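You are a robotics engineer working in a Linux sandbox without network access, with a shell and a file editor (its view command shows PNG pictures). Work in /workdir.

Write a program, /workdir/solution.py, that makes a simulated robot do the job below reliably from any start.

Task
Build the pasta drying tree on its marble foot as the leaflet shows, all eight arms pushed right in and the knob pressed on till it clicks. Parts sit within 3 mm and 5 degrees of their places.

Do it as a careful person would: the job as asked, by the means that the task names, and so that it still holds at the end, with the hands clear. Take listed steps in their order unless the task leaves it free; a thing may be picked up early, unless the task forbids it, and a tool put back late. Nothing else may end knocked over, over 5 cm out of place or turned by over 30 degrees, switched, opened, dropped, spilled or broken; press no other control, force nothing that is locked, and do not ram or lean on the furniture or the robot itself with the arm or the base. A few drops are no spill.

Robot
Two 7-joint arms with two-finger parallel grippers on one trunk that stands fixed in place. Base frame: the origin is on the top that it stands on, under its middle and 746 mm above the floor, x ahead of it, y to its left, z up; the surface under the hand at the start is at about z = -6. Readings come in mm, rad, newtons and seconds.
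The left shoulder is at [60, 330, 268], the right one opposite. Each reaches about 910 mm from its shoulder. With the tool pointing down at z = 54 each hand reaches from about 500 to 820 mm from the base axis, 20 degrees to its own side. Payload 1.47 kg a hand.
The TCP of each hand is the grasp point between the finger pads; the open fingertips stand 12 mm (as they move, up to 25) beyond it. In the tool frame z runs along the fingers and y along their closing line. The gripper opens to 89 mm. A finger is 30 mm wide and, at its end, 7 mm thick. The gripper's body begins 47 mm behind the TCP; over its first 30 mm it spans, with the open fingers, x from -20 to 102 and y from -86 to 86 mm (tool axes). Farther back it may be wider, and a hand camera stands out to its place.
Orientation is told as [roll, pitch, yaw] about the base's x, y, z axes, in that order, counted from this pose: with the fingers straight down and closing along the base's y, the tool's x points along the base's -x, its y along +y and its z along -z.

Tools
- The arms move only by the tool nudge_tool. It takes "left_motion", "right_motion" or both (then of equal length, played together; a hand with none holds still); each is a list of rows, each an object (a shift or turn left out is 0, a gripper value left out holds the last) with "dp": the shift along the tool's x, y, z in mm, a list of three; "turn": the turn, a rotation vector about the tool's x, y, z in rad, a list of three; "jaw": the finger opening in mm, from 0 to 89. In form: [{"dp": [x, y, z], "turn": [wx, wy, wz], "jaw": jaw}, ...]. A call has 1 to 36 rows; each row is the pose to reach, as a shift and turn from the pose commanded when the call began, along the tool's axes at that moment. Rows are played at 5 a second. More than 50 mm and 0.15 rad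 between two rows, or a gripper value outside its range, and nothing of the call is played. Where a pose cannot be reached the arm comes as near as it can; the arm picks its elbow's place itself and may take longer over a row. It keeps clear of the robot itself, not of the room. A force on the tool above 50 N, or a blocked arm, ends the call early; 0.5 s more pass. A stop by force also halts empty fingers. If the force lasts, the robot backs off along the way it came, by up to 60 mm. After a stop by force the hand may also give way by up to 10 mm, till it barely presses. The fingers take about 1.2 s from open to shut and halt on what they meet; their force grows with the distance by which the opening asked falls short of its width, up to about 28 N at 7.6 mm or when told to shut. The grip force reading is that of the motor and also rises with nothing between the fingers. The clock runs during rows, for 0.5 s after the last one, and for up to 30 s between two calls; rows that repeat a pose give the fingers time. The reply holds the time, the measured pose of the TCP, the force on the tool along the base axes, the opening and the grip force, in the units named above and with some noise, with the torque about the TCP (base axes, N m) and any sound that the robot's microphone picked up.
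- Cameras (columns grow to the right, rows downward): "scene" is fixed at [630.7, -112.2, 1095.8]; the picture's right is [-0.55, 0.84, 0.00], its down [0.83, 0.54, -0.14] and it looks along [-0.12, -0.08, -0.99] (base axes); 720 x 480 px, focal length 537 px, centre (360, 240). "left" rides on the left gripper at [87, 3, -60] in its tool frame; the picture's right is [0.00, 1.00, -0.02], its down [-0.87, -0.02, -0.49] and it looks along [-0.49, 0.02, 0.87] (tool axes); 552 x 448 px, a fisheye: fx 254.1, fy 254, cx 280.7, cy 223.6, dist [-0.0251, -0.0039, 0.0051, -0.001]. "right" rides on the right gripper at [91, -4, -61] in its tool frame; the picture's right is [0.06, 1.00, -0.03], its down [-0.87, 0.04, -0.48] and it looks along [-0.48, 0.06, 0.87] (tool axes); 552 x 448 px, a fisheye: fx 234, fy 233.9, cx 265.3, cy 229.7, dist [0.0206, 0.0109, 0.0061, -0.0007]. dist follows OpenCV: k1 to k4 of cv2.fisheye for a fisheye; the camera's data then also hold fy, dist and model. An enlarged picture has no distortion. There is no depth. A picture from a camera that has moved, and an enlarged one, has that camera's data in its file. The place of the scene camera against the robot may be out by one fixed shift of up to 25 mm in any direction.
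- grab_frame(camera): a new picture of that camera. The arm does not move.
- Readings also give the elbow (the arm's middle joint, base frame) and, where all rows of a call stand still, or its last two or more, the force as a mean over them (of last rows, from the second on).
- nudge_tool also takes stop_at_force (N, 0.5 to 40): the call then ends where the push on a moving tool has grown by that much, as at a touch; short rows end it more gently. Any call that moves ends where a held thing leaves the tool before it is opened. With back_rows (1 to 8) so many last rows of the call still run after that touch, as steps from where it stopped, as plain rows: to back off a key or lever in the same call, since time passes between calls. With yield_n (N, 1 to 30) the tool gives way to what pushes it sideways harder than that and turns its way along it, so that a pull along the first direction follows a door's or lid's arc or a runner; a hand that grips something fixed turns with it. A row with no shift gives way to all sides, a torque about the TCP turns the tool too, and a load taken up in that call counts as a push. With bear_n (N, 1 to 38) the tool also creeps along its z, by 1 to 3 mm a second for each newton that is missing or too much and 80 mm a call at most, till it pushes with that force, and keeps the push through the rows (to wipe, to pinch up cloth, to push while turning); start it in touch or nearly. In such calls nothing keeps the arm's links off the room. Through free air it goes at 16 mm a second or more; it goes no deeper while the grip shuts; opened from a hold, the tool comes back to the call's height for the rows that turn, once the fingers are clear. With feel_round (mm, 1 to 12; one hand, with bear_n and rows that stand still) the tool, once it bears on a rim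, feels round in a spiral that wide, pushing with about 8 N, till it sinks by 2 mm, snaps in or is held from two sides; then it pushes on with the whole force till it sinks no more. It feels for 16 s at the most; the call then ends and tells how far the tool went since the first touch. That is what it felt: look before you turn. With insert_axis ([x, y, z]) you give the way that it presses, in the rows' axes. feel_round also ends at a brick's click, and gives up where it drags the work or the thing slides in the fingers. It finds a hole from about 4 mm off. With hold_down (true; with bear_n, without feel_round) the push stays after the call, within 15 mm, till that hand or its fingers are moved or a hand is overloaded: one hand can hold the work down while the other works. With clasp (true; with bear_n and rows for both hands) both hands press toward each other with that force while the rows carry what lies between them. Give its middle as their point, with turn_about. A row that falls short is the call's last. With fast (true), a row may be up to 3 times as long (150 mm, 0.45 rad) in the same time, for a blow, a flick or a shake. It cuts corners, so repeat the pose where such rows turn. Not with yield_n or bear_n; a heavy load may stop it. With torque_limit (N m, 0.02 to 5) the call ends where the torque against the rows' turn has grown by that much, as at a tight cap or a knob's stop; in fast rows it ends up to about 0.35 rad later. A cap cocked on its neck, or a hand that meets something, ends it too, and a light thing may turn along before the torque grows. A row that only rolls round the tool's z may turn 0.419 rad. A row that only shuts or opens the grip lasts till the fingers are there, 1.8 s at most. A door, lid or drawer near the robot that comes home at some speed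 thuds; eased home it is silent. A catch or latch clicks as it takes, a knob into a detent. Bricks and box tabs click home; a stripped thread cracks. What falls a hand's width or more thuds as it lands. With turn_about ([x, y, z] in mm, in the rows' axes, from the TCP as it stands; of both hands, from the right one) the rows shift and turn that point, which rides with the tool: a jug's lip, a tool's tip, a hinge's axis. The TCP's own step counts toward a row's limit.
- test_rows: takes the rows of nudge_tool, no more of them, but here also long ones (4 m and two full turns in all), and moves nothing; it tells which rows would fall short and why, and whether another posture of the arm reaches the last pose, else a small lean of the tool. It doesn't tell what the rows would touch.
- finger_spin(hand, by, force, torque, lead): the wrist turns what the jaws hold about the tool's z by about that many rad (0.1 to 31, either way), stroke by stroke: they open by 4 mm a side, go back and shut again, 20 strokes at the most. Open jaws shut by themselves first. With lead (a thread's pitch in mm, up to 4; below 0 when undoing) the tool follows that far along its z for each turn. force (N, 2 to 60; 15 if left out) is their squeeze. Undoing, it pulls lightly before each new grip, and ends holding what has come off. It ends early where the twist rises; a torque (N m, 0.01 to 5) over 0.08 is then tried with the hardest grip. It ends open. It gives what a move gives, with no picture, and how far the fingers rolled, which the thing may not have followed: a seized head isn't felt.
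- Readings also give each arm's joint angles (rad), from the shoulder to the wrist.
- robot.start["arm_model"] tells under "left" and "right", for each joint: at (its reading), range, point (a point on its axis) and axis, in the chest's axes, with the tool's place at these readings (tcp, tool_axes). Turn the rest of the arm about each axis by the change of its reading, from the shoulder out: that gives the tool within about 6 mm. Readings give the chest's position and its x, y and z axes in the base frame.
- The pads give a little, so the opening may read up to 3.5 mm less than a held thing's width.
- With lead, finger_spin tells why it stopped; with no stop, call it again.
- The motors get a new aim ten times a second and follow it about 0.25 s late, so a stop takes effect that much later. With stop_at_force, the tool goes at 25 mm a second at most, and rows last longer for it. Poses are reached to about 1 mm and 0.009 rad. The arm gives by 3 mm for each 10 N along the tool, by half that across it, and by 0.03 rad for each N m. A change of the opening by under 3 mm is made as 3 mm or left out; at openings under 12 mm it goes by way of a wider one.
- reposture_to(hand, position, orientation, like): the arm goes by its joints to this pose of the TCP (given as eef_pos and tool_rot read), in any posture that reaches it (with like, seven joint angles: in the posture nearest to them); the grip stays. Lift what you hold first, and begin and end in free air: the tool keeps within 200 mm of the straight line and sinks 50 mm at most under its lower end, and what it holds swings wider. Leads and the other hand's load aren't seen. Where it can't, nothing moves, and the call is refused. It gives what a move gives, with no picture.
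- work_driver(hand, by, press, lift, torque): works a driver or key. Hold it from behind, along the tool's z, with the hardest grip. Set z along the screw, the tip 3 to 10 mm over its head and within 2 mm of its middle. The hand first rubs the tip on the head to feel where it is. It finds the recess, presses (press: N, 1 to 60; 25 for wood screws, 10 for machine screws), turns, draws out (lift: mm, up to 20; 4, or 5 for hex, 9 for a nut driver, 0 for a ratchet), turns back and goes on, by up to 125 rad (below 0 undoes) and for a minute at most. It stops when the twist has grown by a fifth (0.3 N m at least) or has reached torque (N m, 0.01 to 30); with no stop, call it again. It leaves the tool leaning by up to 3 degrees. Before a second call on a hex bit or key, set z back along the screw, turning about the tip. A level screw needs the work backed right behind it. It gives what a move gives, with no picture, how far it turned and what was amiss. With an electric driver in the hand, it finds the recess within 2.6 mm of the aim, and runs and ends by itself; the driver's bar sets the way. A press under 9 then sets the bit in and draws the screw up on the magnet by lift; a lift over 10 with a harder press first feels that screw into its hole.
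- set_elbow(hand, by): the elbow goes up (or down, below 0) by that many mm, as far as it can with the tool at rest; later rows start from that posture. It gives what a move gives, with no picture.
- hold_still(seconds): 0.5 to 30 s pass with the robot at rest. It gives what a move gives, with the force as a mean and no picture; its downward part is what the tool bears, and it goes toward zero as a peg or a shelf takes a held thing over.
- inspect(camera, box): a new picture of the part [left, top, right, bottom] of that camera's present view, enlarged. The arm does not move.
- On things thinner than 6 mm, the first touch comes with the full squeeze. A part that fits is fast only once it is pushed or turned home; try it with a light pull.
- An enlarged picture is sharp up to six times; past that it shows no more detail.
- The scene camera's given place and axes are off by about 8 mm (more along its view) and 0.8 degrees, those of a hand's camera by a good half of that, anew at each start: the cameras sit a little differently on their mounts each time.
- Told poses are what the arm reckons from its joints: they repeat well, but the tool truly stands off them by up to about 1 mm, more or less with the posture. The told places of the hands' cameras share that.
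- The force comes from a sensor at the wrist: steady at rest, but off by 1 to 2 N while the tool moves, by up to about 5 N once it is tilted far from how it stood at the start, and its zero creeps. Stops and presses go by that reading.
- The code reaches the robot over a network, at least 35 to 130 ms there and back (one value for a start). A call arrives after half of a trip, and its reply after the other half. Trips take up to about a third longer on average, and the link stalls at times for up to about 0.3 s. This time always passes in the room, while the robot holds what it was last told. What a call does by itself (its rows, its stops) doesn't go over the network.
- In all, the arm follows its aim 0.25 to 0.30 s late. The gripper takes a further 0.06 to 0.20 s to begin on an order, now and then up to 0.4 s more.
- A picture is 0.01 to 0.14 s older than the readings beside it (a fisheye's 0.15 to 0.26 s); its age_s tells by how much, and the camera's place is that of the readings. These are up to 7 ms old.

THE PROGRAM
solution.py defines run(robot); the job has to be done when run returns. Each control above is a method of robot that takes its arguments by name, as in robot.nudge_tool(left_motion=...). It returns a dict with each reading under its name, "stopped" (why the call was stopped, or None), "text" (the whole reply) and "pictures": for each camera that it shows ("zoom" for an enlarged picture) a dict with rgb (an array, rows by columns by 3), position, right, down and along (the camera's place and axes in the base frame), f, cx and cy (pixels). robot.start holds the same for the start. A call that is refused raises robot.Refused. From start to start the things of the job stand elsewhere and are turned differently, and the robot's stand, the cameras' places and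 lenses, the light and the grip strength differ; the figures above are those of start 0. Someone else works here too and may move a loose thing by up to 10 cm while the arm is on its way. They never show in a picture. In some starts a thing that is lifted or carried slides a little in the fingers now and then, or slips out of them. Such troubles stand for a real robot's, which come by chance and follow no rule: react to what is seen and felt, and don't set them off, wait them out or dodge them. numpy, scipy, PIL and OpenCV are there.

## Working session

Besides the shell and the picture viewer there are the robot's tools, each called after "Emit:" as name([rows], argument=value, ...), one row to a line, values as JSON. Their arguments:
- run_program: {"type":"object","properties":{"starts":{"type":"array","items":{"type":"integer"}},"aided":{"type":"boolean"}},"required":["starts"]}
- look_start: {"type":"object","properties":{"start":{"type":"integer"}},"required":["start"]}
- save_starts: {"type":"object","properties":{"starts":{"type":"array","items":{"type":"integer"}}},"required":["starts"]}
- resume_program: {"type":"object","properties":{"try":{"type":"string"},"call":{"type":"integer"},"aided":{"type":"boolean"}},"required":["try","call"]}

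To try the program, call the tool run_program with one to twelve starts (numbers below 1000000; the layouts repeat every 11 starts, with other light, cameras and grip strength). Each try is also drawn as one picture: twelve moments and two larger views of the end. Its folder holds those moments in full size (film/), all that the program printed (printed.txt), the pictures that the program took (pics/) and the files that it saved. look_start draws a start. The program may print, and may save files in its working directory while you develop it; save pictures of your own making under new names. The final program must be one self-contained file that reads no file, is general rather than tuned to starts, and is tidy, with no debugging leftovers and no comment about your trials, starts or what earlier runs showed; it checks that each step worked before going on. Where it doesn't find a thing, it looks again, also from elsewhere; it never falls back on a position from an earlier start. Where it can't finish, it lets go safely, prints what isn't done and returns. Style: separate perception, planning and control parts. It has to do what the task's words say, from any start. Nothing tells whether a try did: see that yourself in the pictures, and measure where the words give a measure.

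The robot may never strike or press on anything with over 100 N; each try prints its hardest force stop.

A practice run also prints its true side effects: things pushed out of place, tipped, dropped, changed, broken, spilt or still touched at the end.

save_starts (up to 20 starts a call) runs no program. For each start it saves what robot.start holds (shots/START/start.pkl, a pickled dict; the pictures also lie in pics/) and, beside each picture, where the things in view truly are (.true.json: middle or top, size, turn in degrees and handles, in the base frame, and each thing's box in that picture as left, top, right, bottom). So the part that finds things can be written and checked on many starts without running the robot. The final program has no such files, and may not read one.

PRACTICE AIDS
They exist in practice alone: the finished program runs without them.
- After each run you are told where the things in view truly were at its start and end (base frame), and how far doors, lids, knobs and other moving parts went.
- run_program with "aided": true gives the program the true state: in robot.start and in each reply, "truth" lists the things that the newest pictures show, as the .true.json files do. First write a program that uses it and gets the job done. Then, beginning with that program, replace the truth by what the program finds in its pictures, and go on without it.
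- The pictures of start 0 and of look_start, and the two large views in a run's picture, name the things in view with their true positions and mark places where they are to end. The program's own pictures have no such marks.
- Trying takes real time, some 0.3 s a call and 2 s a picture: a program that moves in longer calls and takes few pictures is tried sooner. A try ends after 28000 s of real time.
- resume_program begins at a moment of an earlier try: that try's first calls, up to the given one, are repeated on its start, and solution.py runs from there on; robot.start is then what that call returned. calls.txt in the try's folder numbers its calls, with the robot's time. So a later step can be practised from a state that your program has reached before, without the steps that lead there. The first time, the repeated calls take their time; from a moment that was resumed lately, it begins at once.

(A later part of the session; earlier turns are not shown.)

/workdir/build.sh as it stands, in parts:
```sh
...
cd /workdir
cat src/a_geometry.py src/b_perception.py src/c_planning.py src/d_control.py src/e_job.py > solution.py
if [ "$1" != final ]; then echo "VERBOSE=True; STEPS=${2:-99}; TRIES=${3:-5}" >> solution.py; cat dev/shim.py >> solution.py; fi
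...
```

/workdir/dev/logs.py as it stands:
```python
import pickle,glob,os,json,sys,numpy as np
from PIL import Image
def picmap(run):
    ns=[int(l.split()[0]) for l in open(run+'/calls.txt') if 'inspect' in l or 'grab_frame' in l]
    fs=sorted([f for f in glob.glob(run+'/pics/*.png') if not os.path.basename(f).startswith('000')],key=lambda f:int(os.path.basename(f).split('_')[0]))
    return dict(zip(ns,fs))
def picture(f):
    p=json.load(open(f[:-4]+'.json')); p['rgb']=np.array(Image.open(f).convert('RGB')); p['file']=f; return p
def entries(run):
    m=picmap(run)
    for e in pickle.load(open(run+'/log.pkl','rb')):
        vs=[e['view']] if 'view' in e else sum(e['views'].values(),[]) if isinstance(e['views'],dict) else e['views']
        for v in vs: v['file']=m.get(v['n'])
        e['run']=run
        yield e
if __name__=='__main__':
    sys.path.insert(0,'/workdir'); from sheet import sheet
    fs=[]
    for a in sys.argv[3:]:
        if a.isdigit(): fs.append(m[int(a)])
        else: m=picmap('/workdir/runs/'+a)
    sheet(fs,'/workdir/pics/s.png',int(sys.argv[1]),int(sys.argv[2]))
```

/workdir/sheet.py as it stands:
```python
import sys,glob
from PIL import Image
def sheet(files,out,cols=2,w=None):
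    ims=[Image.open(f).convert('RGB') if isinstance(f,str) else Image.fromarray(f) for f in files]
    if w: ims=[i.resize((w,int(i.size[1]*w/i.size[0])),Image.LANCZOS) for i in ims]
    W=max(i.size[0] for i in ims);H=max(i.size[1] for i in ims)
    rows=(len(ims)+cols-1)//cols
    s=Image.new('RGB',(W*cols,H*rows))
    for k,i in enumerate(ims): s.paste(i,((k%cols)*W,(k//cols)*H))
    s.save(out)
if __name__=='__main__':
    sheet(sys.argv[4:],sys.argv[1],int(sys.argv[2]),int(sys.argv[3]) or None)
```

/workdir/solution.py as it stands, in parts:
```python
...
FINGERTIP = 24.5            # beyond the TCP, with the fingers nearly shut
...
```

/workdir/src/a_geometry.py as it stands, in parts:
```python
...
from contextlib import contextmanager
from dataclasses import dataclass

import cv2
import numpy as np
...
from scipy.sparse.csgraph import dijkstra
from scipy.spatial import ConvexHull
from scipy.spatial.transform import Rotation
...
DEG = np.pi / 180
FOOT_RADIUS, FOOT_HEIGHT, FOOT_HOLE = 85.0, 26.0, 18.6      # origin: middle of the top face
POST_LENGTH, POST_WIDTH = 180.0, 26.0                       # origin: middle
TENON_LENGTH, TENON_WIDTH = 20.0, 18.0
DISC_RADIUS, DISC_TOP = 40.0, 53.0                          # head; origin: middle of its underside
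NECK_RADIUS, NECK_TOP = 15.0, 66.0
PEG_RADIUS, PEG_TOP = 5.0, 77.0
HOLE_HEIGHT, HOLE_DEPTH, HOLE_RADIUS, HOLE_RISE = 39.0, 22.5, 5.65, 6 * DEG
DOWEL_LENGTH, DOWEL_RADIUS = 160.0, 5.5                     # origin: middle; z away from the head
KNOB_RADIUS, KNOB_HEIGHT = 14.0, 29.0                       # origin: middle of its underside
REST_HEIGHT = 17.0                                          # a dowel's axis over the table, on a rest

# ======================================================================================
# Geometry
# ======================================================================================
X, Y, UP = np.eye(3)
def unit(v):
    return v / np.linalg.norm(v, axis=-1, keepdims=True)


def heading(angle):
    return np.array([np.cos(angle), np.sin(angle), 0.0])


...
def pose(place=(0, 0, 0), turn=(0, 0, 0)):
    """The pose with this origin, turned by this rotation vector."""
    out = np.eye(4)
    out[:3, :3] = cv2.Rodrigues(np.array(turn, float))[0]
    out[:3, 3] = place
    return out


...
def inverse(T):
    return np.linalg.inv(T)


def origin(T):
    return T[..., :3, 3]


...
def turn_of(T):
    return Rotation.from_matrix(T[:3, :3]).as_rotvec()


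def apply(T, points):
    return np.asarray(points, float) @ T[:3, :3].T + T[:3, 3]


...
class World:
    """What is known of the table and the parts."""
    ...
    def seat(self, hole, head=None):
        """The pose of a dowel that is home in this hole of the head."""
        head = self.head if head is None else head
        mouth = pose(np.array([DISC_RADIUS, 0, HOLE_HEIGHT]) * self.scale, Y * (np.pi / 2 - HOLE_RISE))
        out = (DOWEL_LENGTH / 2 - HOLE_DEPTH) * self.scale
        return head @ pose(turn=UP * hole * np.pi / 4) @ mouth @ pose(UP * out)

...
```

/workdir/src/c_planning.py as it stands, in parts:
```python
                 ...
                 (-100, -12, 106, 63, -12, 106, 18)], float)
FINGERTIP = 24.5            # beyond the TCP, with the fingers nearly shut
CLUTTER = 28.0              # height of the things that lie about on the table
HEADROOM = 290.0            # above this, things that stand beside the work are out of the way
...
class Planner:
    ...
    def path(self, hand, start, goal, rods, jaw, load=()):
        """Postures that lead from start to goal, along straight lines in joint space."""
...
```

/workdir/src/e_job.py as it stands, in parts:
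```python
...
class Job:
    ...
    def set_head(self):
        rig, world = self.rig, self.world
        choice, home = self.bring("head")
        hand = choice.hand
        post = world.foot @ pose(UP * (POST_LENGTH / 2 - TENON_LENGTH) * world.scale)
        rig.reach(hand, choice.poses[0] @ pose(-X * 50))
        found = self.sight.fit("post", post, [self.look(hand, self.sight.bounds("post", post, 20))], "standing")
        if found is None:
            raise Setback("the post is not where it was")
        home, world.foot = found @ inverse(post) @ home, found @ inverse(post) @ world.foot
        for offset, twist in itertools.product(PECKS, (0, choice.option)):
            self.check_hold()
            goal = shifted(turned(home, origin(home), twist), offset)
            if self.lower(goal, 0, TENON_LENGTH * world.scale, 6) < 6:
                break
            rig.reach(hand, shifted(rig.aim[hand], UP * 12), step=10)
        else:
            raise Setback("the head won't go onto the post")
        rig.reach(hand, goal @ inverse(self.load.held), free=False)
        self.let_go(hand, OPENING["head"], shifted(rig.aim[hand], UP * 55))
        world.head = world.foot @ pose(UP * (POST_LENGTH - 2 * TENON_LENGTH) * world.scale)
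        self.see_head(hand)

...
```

View /workdir/pics/s.png

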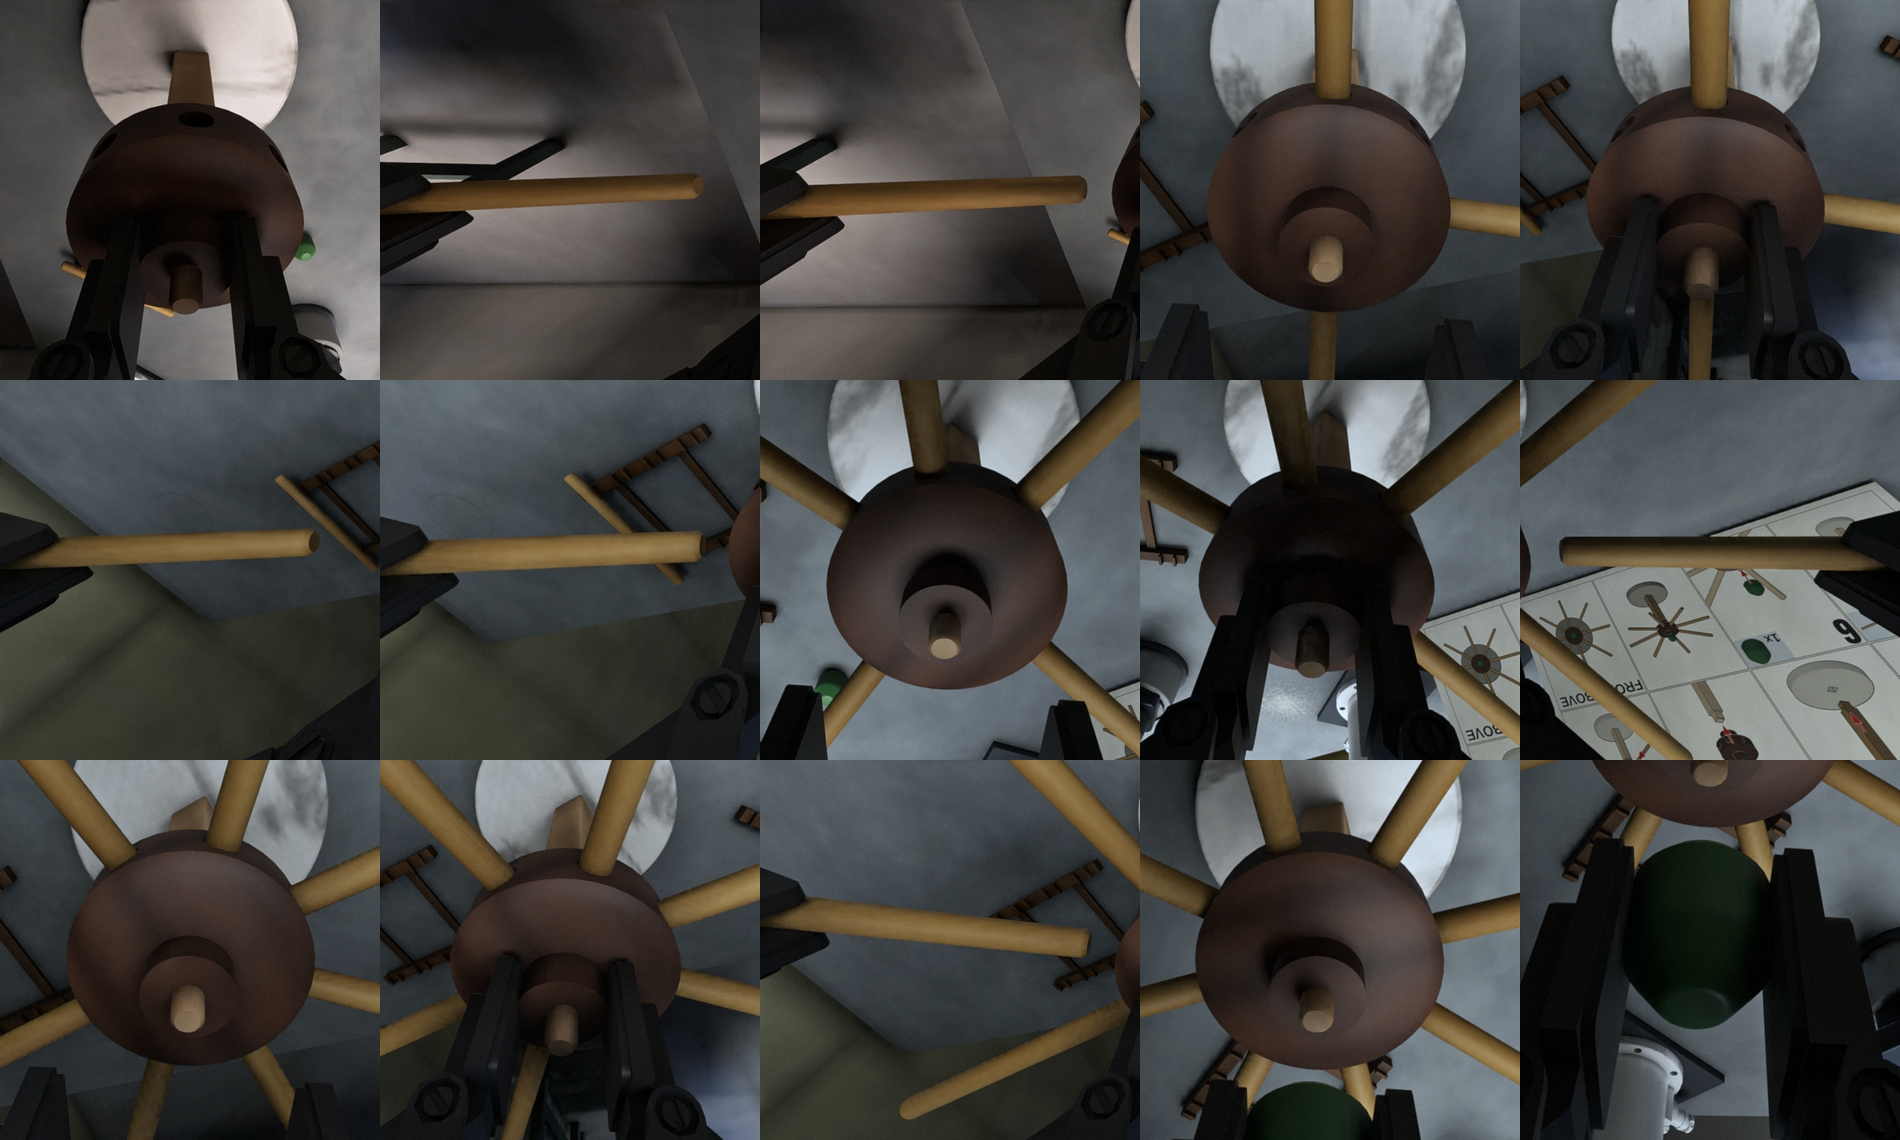

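```bash
cd /workdir; cp -r src src_bak1; cat > src/b_perception.py <<'E'

# ======================================================================================
# Perception: the parts' known shapes are fitted to the edges in the hand cameras' pictures
# ======================================================================================

SQUARE = np.array([(1, 1), (-1, 1), (-1, -1), (1, -1)], float)
EASED_SQUARE = np.array([(1, .9), (.9, 1), (-.9, 1), (-1, .9), (-1, -.9), (-.9, -1), (.9, -1), (1, -.9)])
# How far a part may be from where it is expected: mm along, and degrees round, the x, y and z axes.
LYING, RESTING = (8, 8, 0.8, 0.3, 0.3, 5), (6, 6, 4, 3, 3, 4)
STANDING, HELD, ANYWHERE = (5, 5, 1, 1.5, 1.5, 5), (3, 0.8, 3, 1, 3, 1), (9, 9, 9, 0.6, 0.6, 2)


class Solid:
    """A convex body: a cross-section (round, unless given) scaled by a profile of radii and heights.
    Besides its outline, the rims with the listed numbers show as edges."""

    def __init__(self, profile, frame=np.eye(4), section=None, rims=()):
        radii, heights = np.array([(0, profile[0][1]), *profile, (0, profile[-1][1])], float).T
        if section is None:
            sides = 4 * int(2.4 * np.sqrt(radii.max()))
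            section = [heading(2 * np.pi * k / sides)[:2] * (1 + 3.3 / sides ** 2) for k in range(sides)]
        self.rings = apply(frame, radii[:, None, None] * np.pad(section, [(0, 0), (0, 1)]) + heights[:, None, None] * UP)
        around = np.roll(self.rings, -1, 1) - self.rings
        self.normals = unit(np.cross(around[:-1] + around[1:], np.diff(self.rings, axis=0)))
        self.offsets = (self.normals * self.rings[:-1]).sum(-1)
        self.rims = np.isin(np.arange(len(profile)), rims)[:, None]

    def edges(self, eye):
        """Segments that show as edges from the eye, directed so that the body is on their left."""
        front = self.normals @ eye > self.offsets
        before = np.roll(front, 1, 1)
        level = np.stack([self.rings, np.roll(self.rings, -1, 1)], 2)[1:-1]
        rising = np.stack([self.rings[:-1], self.rings[1:]], 2)
        return np.vstack([level[front[1:] & (~front[:-1] | self.rims)], level[front[:-1] & ~front[1:], ::-1],
                          rising[before & ~front], rising[front & ~before, ::-1]])

    def hides(self, eye, points):
        normals = self.normals.reshape(-1, 3)
        slope = unit(eye - points) @ normals.T + 1e-12
        crossing = (self.offsets.ravel() - 0.3 - points @ normals.T) / slope
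        return np.where(slope < 0, crossing, 0).max(1) < np.where(slope > 0, crossing, np.inf).min(1)


class Shape:
    """A part as convex bodies and the rims of holes in them."""

    def __init__(self, kind, world):
        size = np.diag([world.scale] * 3 + [1])
        self.kind, holes = kind, []
        half, tenon = POST_LENGTH / 2, TENON_WIDTH / 2
        dowel = [(DOWEL_RADIUS - 1.3, -80), (DOWEL_RADIUS, -78.5), (DOWEL_RADIUS, 78.5), (DOWEL_RADIUS - 1.3, 80)]
        if kind == "foot":
            self.solids = [Solid([(FOOT_RADIUS, -FOOT_HEIGHT + 2), (FOOT_RADIUS, -3), (FOOT_RADIUS - 3, 0)], size)]
            holes = [apply(size, np.pad(SQUARE * FOOT_HOLE / 2, [(0, 0), (0, 1)]))]
        elif kind == "post":
            shoulder, side = half - TENON_LENGTH, POST_WIDTH / 2
            self.solids = [Solid([(side - 1.3, -shoulder), (side, 1.3 - shoulder), (side, shoulder - 1.3),
                                  (side - 1.3, shoulder)], size, EASED_SQUARE),
                           Solid([(tenon, -half), (tenon, half)], size, SQUARE, rims=[0, 1])]
        elif kind == "head":
            self.solids = [Solid([(18.5, 0), (18.5, 24)], size),
                           Solid([(18.5, 20.5), (DISC_RADIUS, 27), (DISC_RADIUS, 50), (36, DISC_TOP)], size),
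                           Solid([(NECK_RADIUS, DISC_TOP - 3), (NECK_RADIUS, NECK_TOP)], size, rims=[1]),
                           Solid([(PEG_RADIUS, NECK_TOP - 3), (PEG_RADIUS, PEG_TOP - 1.5), (3.8, PEG_TOP)], size, rims=[2])]
            self.solids += [Solid(dowel, world.seat(hole, np.eye(4)) @ size) for hole in world.filled]
            across, up = HOLE_RADIUS * np.array([heading(k * np.pi / 10)[:2] for k in range(20)]).T
            rim = np.column_stack([np.sqrt(DISC_RADIUS ** 2 - across ** 2), across, HOLE_HEIGHT + up])
            holes = [apply(pose(turn=UP * hole * np.pi / 4) @ size, rim) for hole in range(8) if hole not in world.filled]
        elif kind == "dowel":
            self.solids = [Solid(dowel, size)]
        else:
            self.solids = [Solid([(KNOB_RADIUS, 0), (KNOB_RADIUS, 17), (7, KNOB_HEIGHT - 1), (5, KNOB_HEIGHT)], size)]
        self.holes = [np.stack([rim, np.roll(rim, 1, 0)], 1) for rim in holes]

    def strokes(self, part, view, count):
        """Short pieces, in the part's frame, of the edges that it would show in this pose."""
        eye = apply(inverse(part), origin(view.camera))
        segments = np.vstack([solid.edges(eye) for solid in self.solids] + self.holes)
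        lengths = np.linalg.norm(np.diff(unit(segments - eye), axis=1)[:, 0], axis=1) + 0.5 / np.linalg.norm(eye)
        places = np.interp((np.arange(1500) + 0.5) / 1500 * lengths.sum(), np.r_[0, np.cumsum(lengths)],
                           np.arange(len(segments) + 1))
        starts, ends = segments[places.astype(int)].transpose(1, 0, 2)
        points = starts + (places % 1)[:, None] * (ends - starts)
        strokes = np.stack([points, points + 0.3 * unit(ends - starts)], 1)
        strokes = strokes[view.shows(apply(part, points))]
        strokes = strokes[::max(1, len(strokes) // (2 * count))]
        for solid in self.solids:
            strokes = strokes[~solid.hides(eye, strokes[:, 0])]
        return strokes[np.linspace(0, len(strokes) - 1, min(count, len(strokes))).astype(int)]


def tints(rgb):
    """How orange and how green colours are, whatever their brightness."""
    red, green, blue = np.moveaxis(np.log(rgb + 6.0), -1, 0)
    return red - blue, green - np.maximum(red, blue)


def may_be(kind, rgb):
    """Whether colours could be those of a part, in light or shade."""
    orange, green = tints(rgb)
    dark = rgb.max(-1) < 28
    if kind == "foot":
        return np.abs(orange) < 0.45
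    return dark | (green > 0.1 if kind == "knob" else orange > (-0.05 if kind == "head" else 0.3))


def sample(image, pixels):
    """An image's values at pixels given as (column, row)."""
    planes = [map_coordinates(plane, np.moveaxis(pixels, -1, 0)[::-1], order=1, mode="nearest")
              for plane in np.moveaxis(np.atleast_3d(image), 2, 0)]
    return np.stack(planes, -1) if image.ndim == 3 else planes[0]


class Edges:
    """The sharp edges in a picture, each with a direction across it and the colour behind it."""

    def __init__(self, rgb):
        image = cv2.GaussianBlur(rgb.astype(np.float32), (0, 0), 1.0)
        light = image.mean(2)
        vivid = 2.5 * image - 1.5 * light[..., None]
        slope = cv2.Sobel(vivid, -1, 1, 0) + 1j * cv2.Sobel(vivid, -1, 0, 1)
        slope = np.sqrt((slope ** 2).mean(2)) / 8
        strength = np.abs(slope)
        contrast = strength / np.sqrt(light + 10)
        rows, columns = np.nonzero(contrast > max(0.05, 2.5 * np.median(contrast)))
        pixels, peak = np.column_stack([columns, rows]).astype(float), strength[rows, columns]
        across = np.column_stack([slope.real[rows, columns], slope.imag[rows, columns]]) / peak[:, None]
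        wide_a, near_a, near_b, wide_b = (sample(strength, pixels + k * across) for k in (-3.5, -1, 1, 3.5))
        crest = (peak > near_a) & (peak >= near_b) & (peak > 0.8 * (wide_a + wide_b))
        shift = (near_a - near_b)[crest] / (near_a + near_b - 2 * peak)[crest] / 2
        self.pixels = np.tile(pixels[crest] + shift[:, None] * across[crest], (2, 1))
        self.across = np.vstack([across[crest], -across[crest]])
        self.colours = sample(image, self.pixels - 3 * self.across)
        self.trees = {}

    def nearest(self, kind, strokes, slack):
        """For strokes in the picture: how well an edge of such a part matches each, from 1 down to
        0 at slack pixels or half a radian off, and that edge's pixel."""
        if (kind, slack) not in self.trees:
            fits = may_be(kind, self.colours)
            self.trees[kind, slack] = KDTree(np.vstack([np.hstack([self.pixels / slack, 2 * self.across])[fits],
                                                        np.full(4, -1e3)]))
        tree = self.trees[kind, slack]
        gaps, found = tree.query(np.concatenate([strokes[..., 0, :] / slack, 2 * outward(strokes)], -1),
                                 distance_upper_bound=1)
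        return 1 - np.minimum(gaps, 1) ** 2, tree.data[found % tree.n, :2] * slack


def outward(strokes):
    return unit(strokes[..., 1, :] - strokes[..., 0, :])[..., ::-1] * [-1, 1]


class View:
    """A picture, its lens, the pose of its camera, and the poses and openings of the hands."""

    def __init__(self, picture, camera, hands=()):
        self.picture, self.camera, self.hands = picture, camera, hands
        self.focal = np.array([picture["f"], picture.get("fy", picture["f"])], float)
        self.centre = np.array([picture["cx"], picture["cy"]], float)
        self.size = np.array(picture["rgb"].shape[1::-1])
        self.fingers = [Solid([(1, -60), (1, FINGERTIP + 1 - ((jaw - 15) / 21) ** 2)],
                              tool @ pose(Y * side * (jaw / 2 + 7)), SQUARE * [16.5, 8])
                        for tool, jaw in hands for side in (-1, 1)]

    @cached_property
    def edges(self):
        return Edges(self.picture["rgb"])

    def within(self, frame):
        """The same view, told in another frame."""
        back = inverse(frame)
        return View(self.picture, back @ self.camera, [(back @ tool, jaw) for tool, jaw in self.hands])

    def project(self, points, camera=None):
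        seen = apply(inverse(self.camera if camera is None else camera), points)
        if self.picture.get("model") != "fisheye":
            return seen[..., :2] / np.maximum(seen[..., 2:], 1e-3) * self.focal + self.centre
        off = np.linalg.norm(seen[..., :2], axis=-1, keepdims=True) + 1e-9
        angle = np.arctan2(off, seen[..., 2:])
        bent = angle * np.polyval([*self.picture["dist"][::-1], 1], np.minimum(angle, 1.4) ** 2)
        return seen[..., :2] * bent / off * self.focal + self.centre

    def shows(self, points):
        pixels = self.project(points)
        shown = np.all((pixels > 4) & (pixels < self.size - 5), -1)
        for finger in self.fingers:
            shown &= ~finger.hides(origin(self.camera), points)
        return shown

    def pixels_per_mm(self, point):
        steps = self.project(point + self.camera[:3, :2].T) - self.project(point)
        return np.sqrt(abs(np.linalg.det(steps)))


def nudged(part, changes):
    """A pose after changes, each a shift and a turn about its origin."""
    out = np.broadcast_to(part, changes.shape[:-1] + (4, 4)).copy()
    out[..., :3, :3] = Rotation.from_rotvec(changes[..., 3:]).as_matrix() @ part[:3, :3]
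    out[..., :3, 3] += changes[..., :3]
    return out


class Fit:
    """The pose, near a guess, in which a shape best matches the edges in some views."""

    def __init__(self, shape, guess, views, spread):
        self.shape, self.guess, self.views = shape, guess, views
        self.spread = np.array(spread) * np.repeat([1, DEG], 3)
        self.zooms = [view.pixels_per_mm(origin(guess)) for view in views]
        self.part = max((self.polish(start) for start in self.search()), key=self.match)
        self.part = max([self.part, self.polish(self.slide(self.part))], key=self.match)

    def change(self, part):
        return np.r_[origin(part) - origin(self.guess), turn_of(part @ inverse(self.guess))]

    def marks(self, parts, slack, count):
        """How well the shape matches in each of some poses that are much like the first."""
        marks = [np.zeros((len(parts), 1))]
        for view, zoom in zip(self.views, self.zooms):
            strokes = self.shape.strokes(parts[0], view, count)
            placed = strokes.reshape(-1, 3) @ parts[:, :3, :3].transpose(0, 2, 1) + origin(parts)[:, None]
            drawn = view.project(placed).reshape(len(parts), -1, 2, 2)
            marks.append(view.edges.nearest(self.shape.kind, drawn, max(2.0, slack * zoom))[0])
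        return np.hstack(marks).mean(1)

    def match(self, part):
        return self.marks(part[None], 0.5, 250)[0]

    def search(self):
        """A few likely poses, from a cloud of them that draws together where the edges match."""
        random = np.random.default_rng(0)
        changes = np.vstack([np.zeros(6), random.normal(size=(1500, 6)) * self.spread])
        for slack in (5.0, 3.0, 1.8):
            marks = self.marks(nudged(self.guess, changes), slack, 48) - 0.002 * ((changes / self.spread) ** 2).sum(1)
            stride = np.minimum(slack / 2.5 / np.repeat([1, 50], 3), self.spread / 2)
            leaders = []
            for _ in range(12):
                leaders.append(changes[marks.argmax()])
                marks[np.abs((changes - leaders[-1]) / np.repeat([slack, slack / 50], 3)).max(1) < 0.8] = -np.inf
            changes = np.vstack([leaders, np.repeat(leaders, 60, 0) + random.normal(size=(720, 6)) * stride])
        return nudged(self.guess, changes[:3])

    def slide(self, part):
        """The best pose along the motion that changes the outline least."""
        if self.shape.kind in ("dowel", "post"):
            moves = [pose(UP * shift) for shift in np.arange(-24, 25, 1.5)]
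        else:
            moves = [pose(turn=UP * share * np.pi / (4 if self.shape.kind == "head" else 2))
                     for share in np.linspace(-0.5, 0.5, 25)]
        return max((part @ move for move in moves), key=lambda moved: self.marks(moved[None], 1.0, 250)[0])

    def pairs(self, part, slack):
        """For each view: points of the shape, the edge pixels that they match, and the ways across
        these edges, scaled so as to weigh the pairs."""
        pairs = []
        for view, zoom in zip(self.views, self.zooms):
            strokes = self.shape.strokes(part, view, 250)
            drawn = view.project(apply(part, strokes))
            marks, pixels = view.edges.nearest(self.shape.kind, drawn, max(2.0, slack * zoom))
            pairs.append((strokes[:, 0], pixels, outward(drawn) * marks[:, None] / np.hypot(1.5, 0.5 * zoom)))
        return pairs

    def polish(self, part):
        def misses(change, pairs):
            moved = nudged(self.guess, change * self.spread)
            return np.concatenate([change] + [((view.project(apply(moved, points)) - pixels) * across).sum(1)
                                              for view, (points, pixels, across) in zip(self.views, pairs)])

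        for slack in (1.8, 1.8, 1.0, 1.0, 0.5):
            solved = least_squares(misses, self.change(part) / self.spread, args=[self.pairs(part, slack)],
                                   method="lm", max_nfev=8)
            part = nudged(self.guess, solved.x * self.spread)
        return part
E
python3 - <<'E'
import re
s=open('src/a_geometry.py').read()
s=s.replace("from dataclasses import dataclass\n","from dataclasses import dataclass\nfrom functools import cached_property\n").replace("import ConvexHull","import ConvexHull, KDTree")
open('src/a_geometry.py','w').write(s)
E
cat > dev/pl.py <<'E'
import sys,time,pickle; sys.path[:0]=['/workdir/dev','/workdir']
from logs import *
from sheet import sheet
exec(open('/workdir/src/a_geometry.py').read()); exec(compile(open('/workdir/src/b_perception.py').read(),'b_perception','exec'))
np.set_printoptions(precision=2,suppress=True,linewidth=200)
def mkworld(e):
    w=World(); vars(w).update(e['world']); return w
def draw(view,shape,part,edges=True,gain=1.0,zoom=None):
    im=(255*(view.picture['rgb']/255.)**(1/gain)).astype(np.uint8); K=2
    im=cv2.resize(im,None,fx=K,fy=K,interpolation=cv2.INTER_CUBIC)
    def px(p): return np.round((p+0.5)*K-0.5).astype(int)
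    if edges:
        q=np.clip(px(view.edges.pixels),0,np.array(im.shape[1::-1])-1); im[q[:,1],q[:,0]]=(0,255,255)
    if part is not None:
        st=shape.strokes(part,view,250); d=view.project(apply(part,st)); z=view.pixels_per_mm(origin(part))
        m=view.edges.nearest(shape.kind,d,max(2,.5*z))[0]
        for p,k in zip(px(d[:,0]),m): cv2.circle(im,tuple(map(int,p)),2,(0,255,0) if k>.5 else (255,255,0) if k>0 else (255,0,0),-1)
    return im
E
cat > dev/p1.py <<'E'
from pl import *
run='/workdir/runs/'+sys.argv[1]; sel=[int(a) for a in sys.argv[2:]]
ims=[]
for e in entries(run):
    if e['f']!='fit' or (sel and e['views'][-1]['n'] not in sel): continue
    w=mkworld(e); kind=e['kind'].replace('socket','foot'); vs=[]
    for v in e['views']:
        if e['how']=='held':
            h=min(e['jaws'],key=lambda h:e['jaws'][h]); hands=[(np.eye(4),e['jaws'][h])]
        else:
            h=min(e['tools'],key=lambda h:np.linalg.norm(origin(e['tools'][h])-origin(v['tool']))); hands=[(v['tool'],e['jaws'][h])]
        vs.append(View(picture(v['file']),v['camera'],hands))
    sp={'lying':RESTING if kind=='dowel' else LYING,'held':HELD,'standing':STANDING,'level':LYING}[e['how']]
    sp=np.hypot(sp,[4,4,4,.5,.5,.5])
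    t=time.time(); sh=Shape(kind,w); f=Fit(sh,e['guess'],vs,sp)
    print(v['n'],kind,e['how'],'match %.2f'%f.match(f.part),f.change(f.part)/np.repeat([1,DEG],3),'t %.1f'%(time.time()-t))
    ims.append(draw(vs[-1],sh,f.part,gain=1.5))
if sel: sheet(ims,'/workdir/pics/s.png',min(len(ims),3),660 if len(ims)>2 else 1000)
E
python3 dev/p1.py 023_start6 59 67 68 80 89 90
```

```text
Traceback (most recent call last):
  File "/workdir/dev/p1.py", line 12, in <module>
    vs.append(View(picture(v['file']),v['camera'],hands))
              ~~~~^^^^^^^^^^^^^^^^^^^^^^^^^^^^^^^^^^^^^^
  File "b_perception", line 161, in __init__
NameError: name 'FINGERTIP' is not defined
```

View /workdir/pics/s.png

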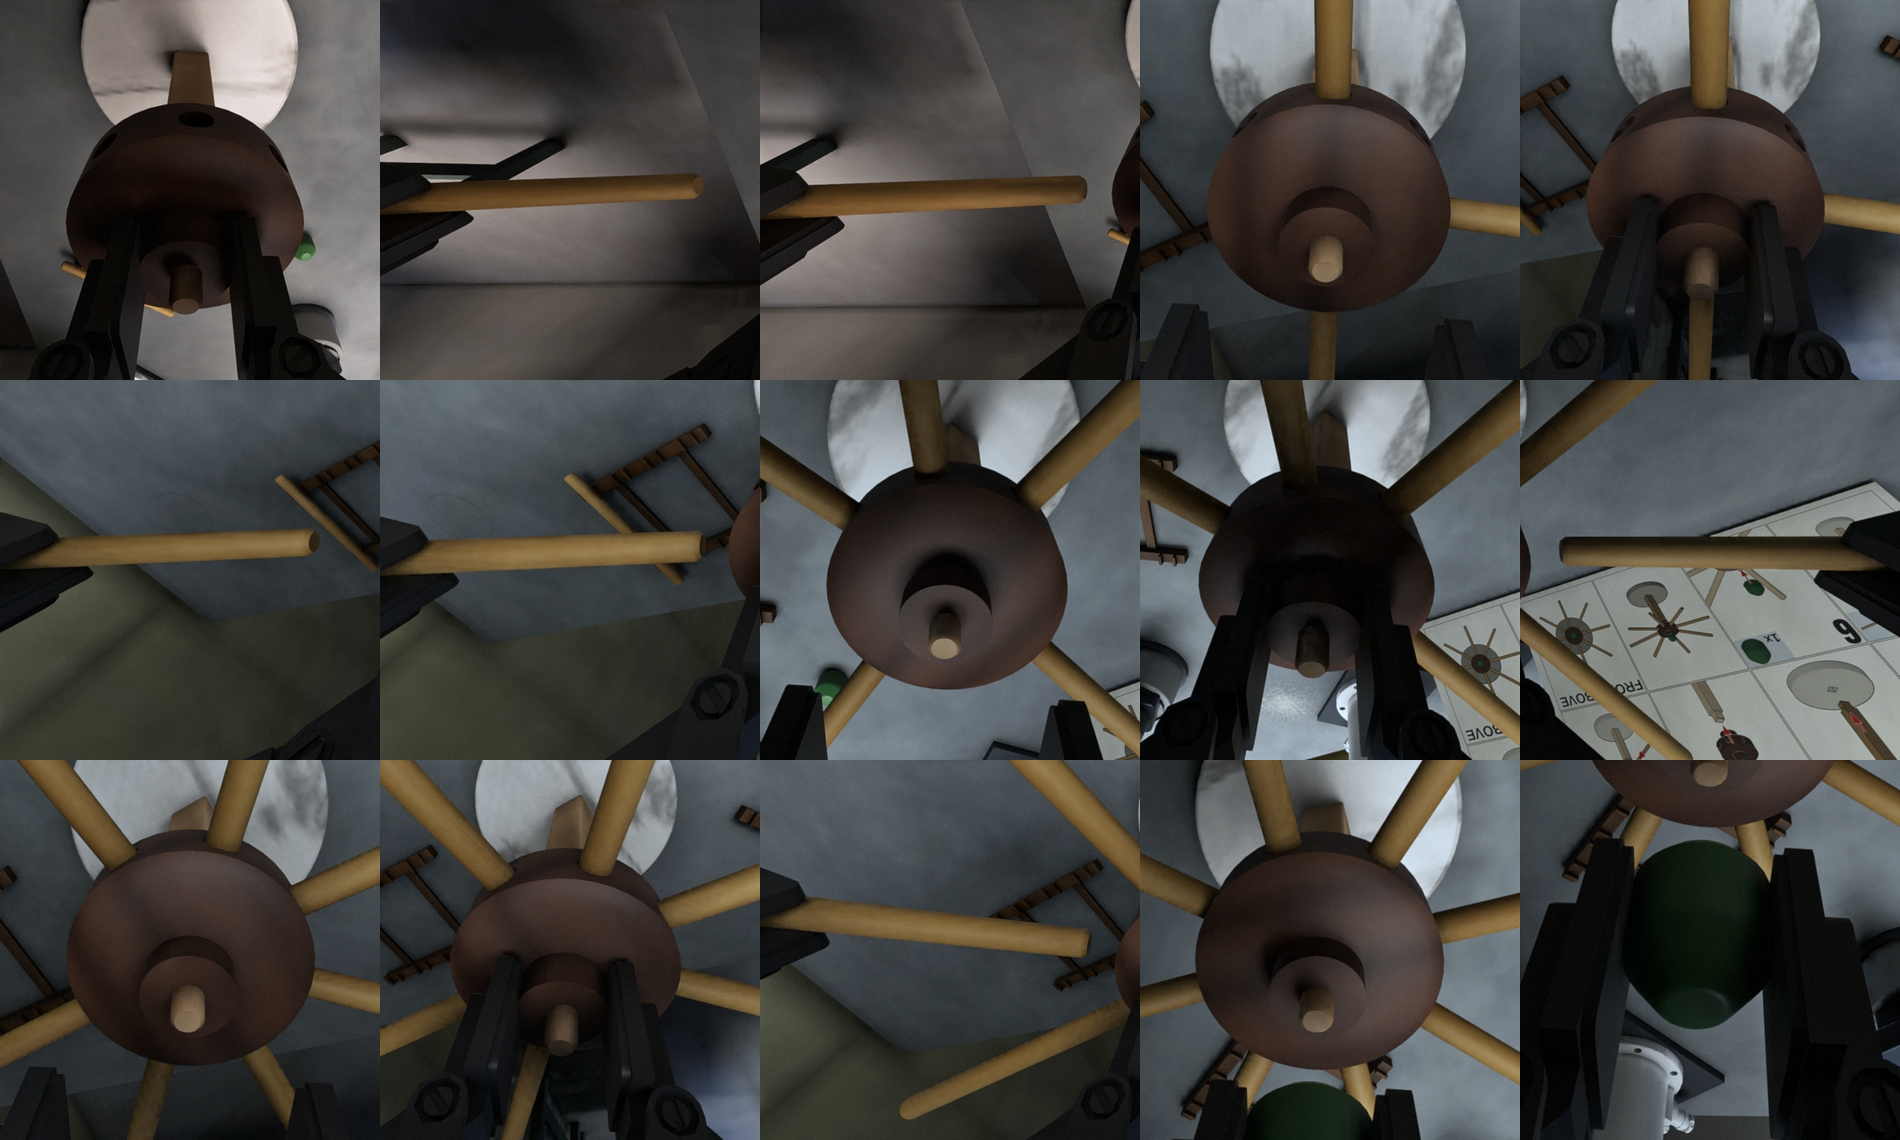

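```bash
cd /workdir; python3 - <<'E'
s=open('src/c_planning.py').read()
s=s.replace("FINGERTIP = 24.5            # beyond the TCP, with the fingers nearly shut\n","")
open('src/c_planning.py','w').write(s)
s=open('src/a_geometry.py').read()
s=s.replace("on a rest\n","on a rest\n\nFINGERTIP = 24.5                                            # beyond the TCP, with the fingers nearly shut\n")
open('src/a_geometry.py','w').write(s)
E
python3 dev/p1.py 023_start6 59 67 68 80 89 90
```

```text
59 post lying match 0.87 [ 0.07  5.04  0.97  0.73 -0.35 -0.16] t 0.4
67 foot level match 0.91 [-3.28  3.47  1.5  -0.24  0.05  0.68] t 0.2
68 post held match 0.89 [ 0.53 -4.47 -3.5   0.03 -2.46 -0.12] t 0.2
80 head lying match 0.47 [ 0.71  3.45  5.51 -0.15  0.01 -0.41] t 0.6
89 post standing match 0.85 [-1.34  3.62  2.06 -0.22 -0.14  0.4 ] t 0.3
90 head held match 0.71 [ 1.37 -4.19 -4.65 -0.27  0.09  0.04] t 0.3
```

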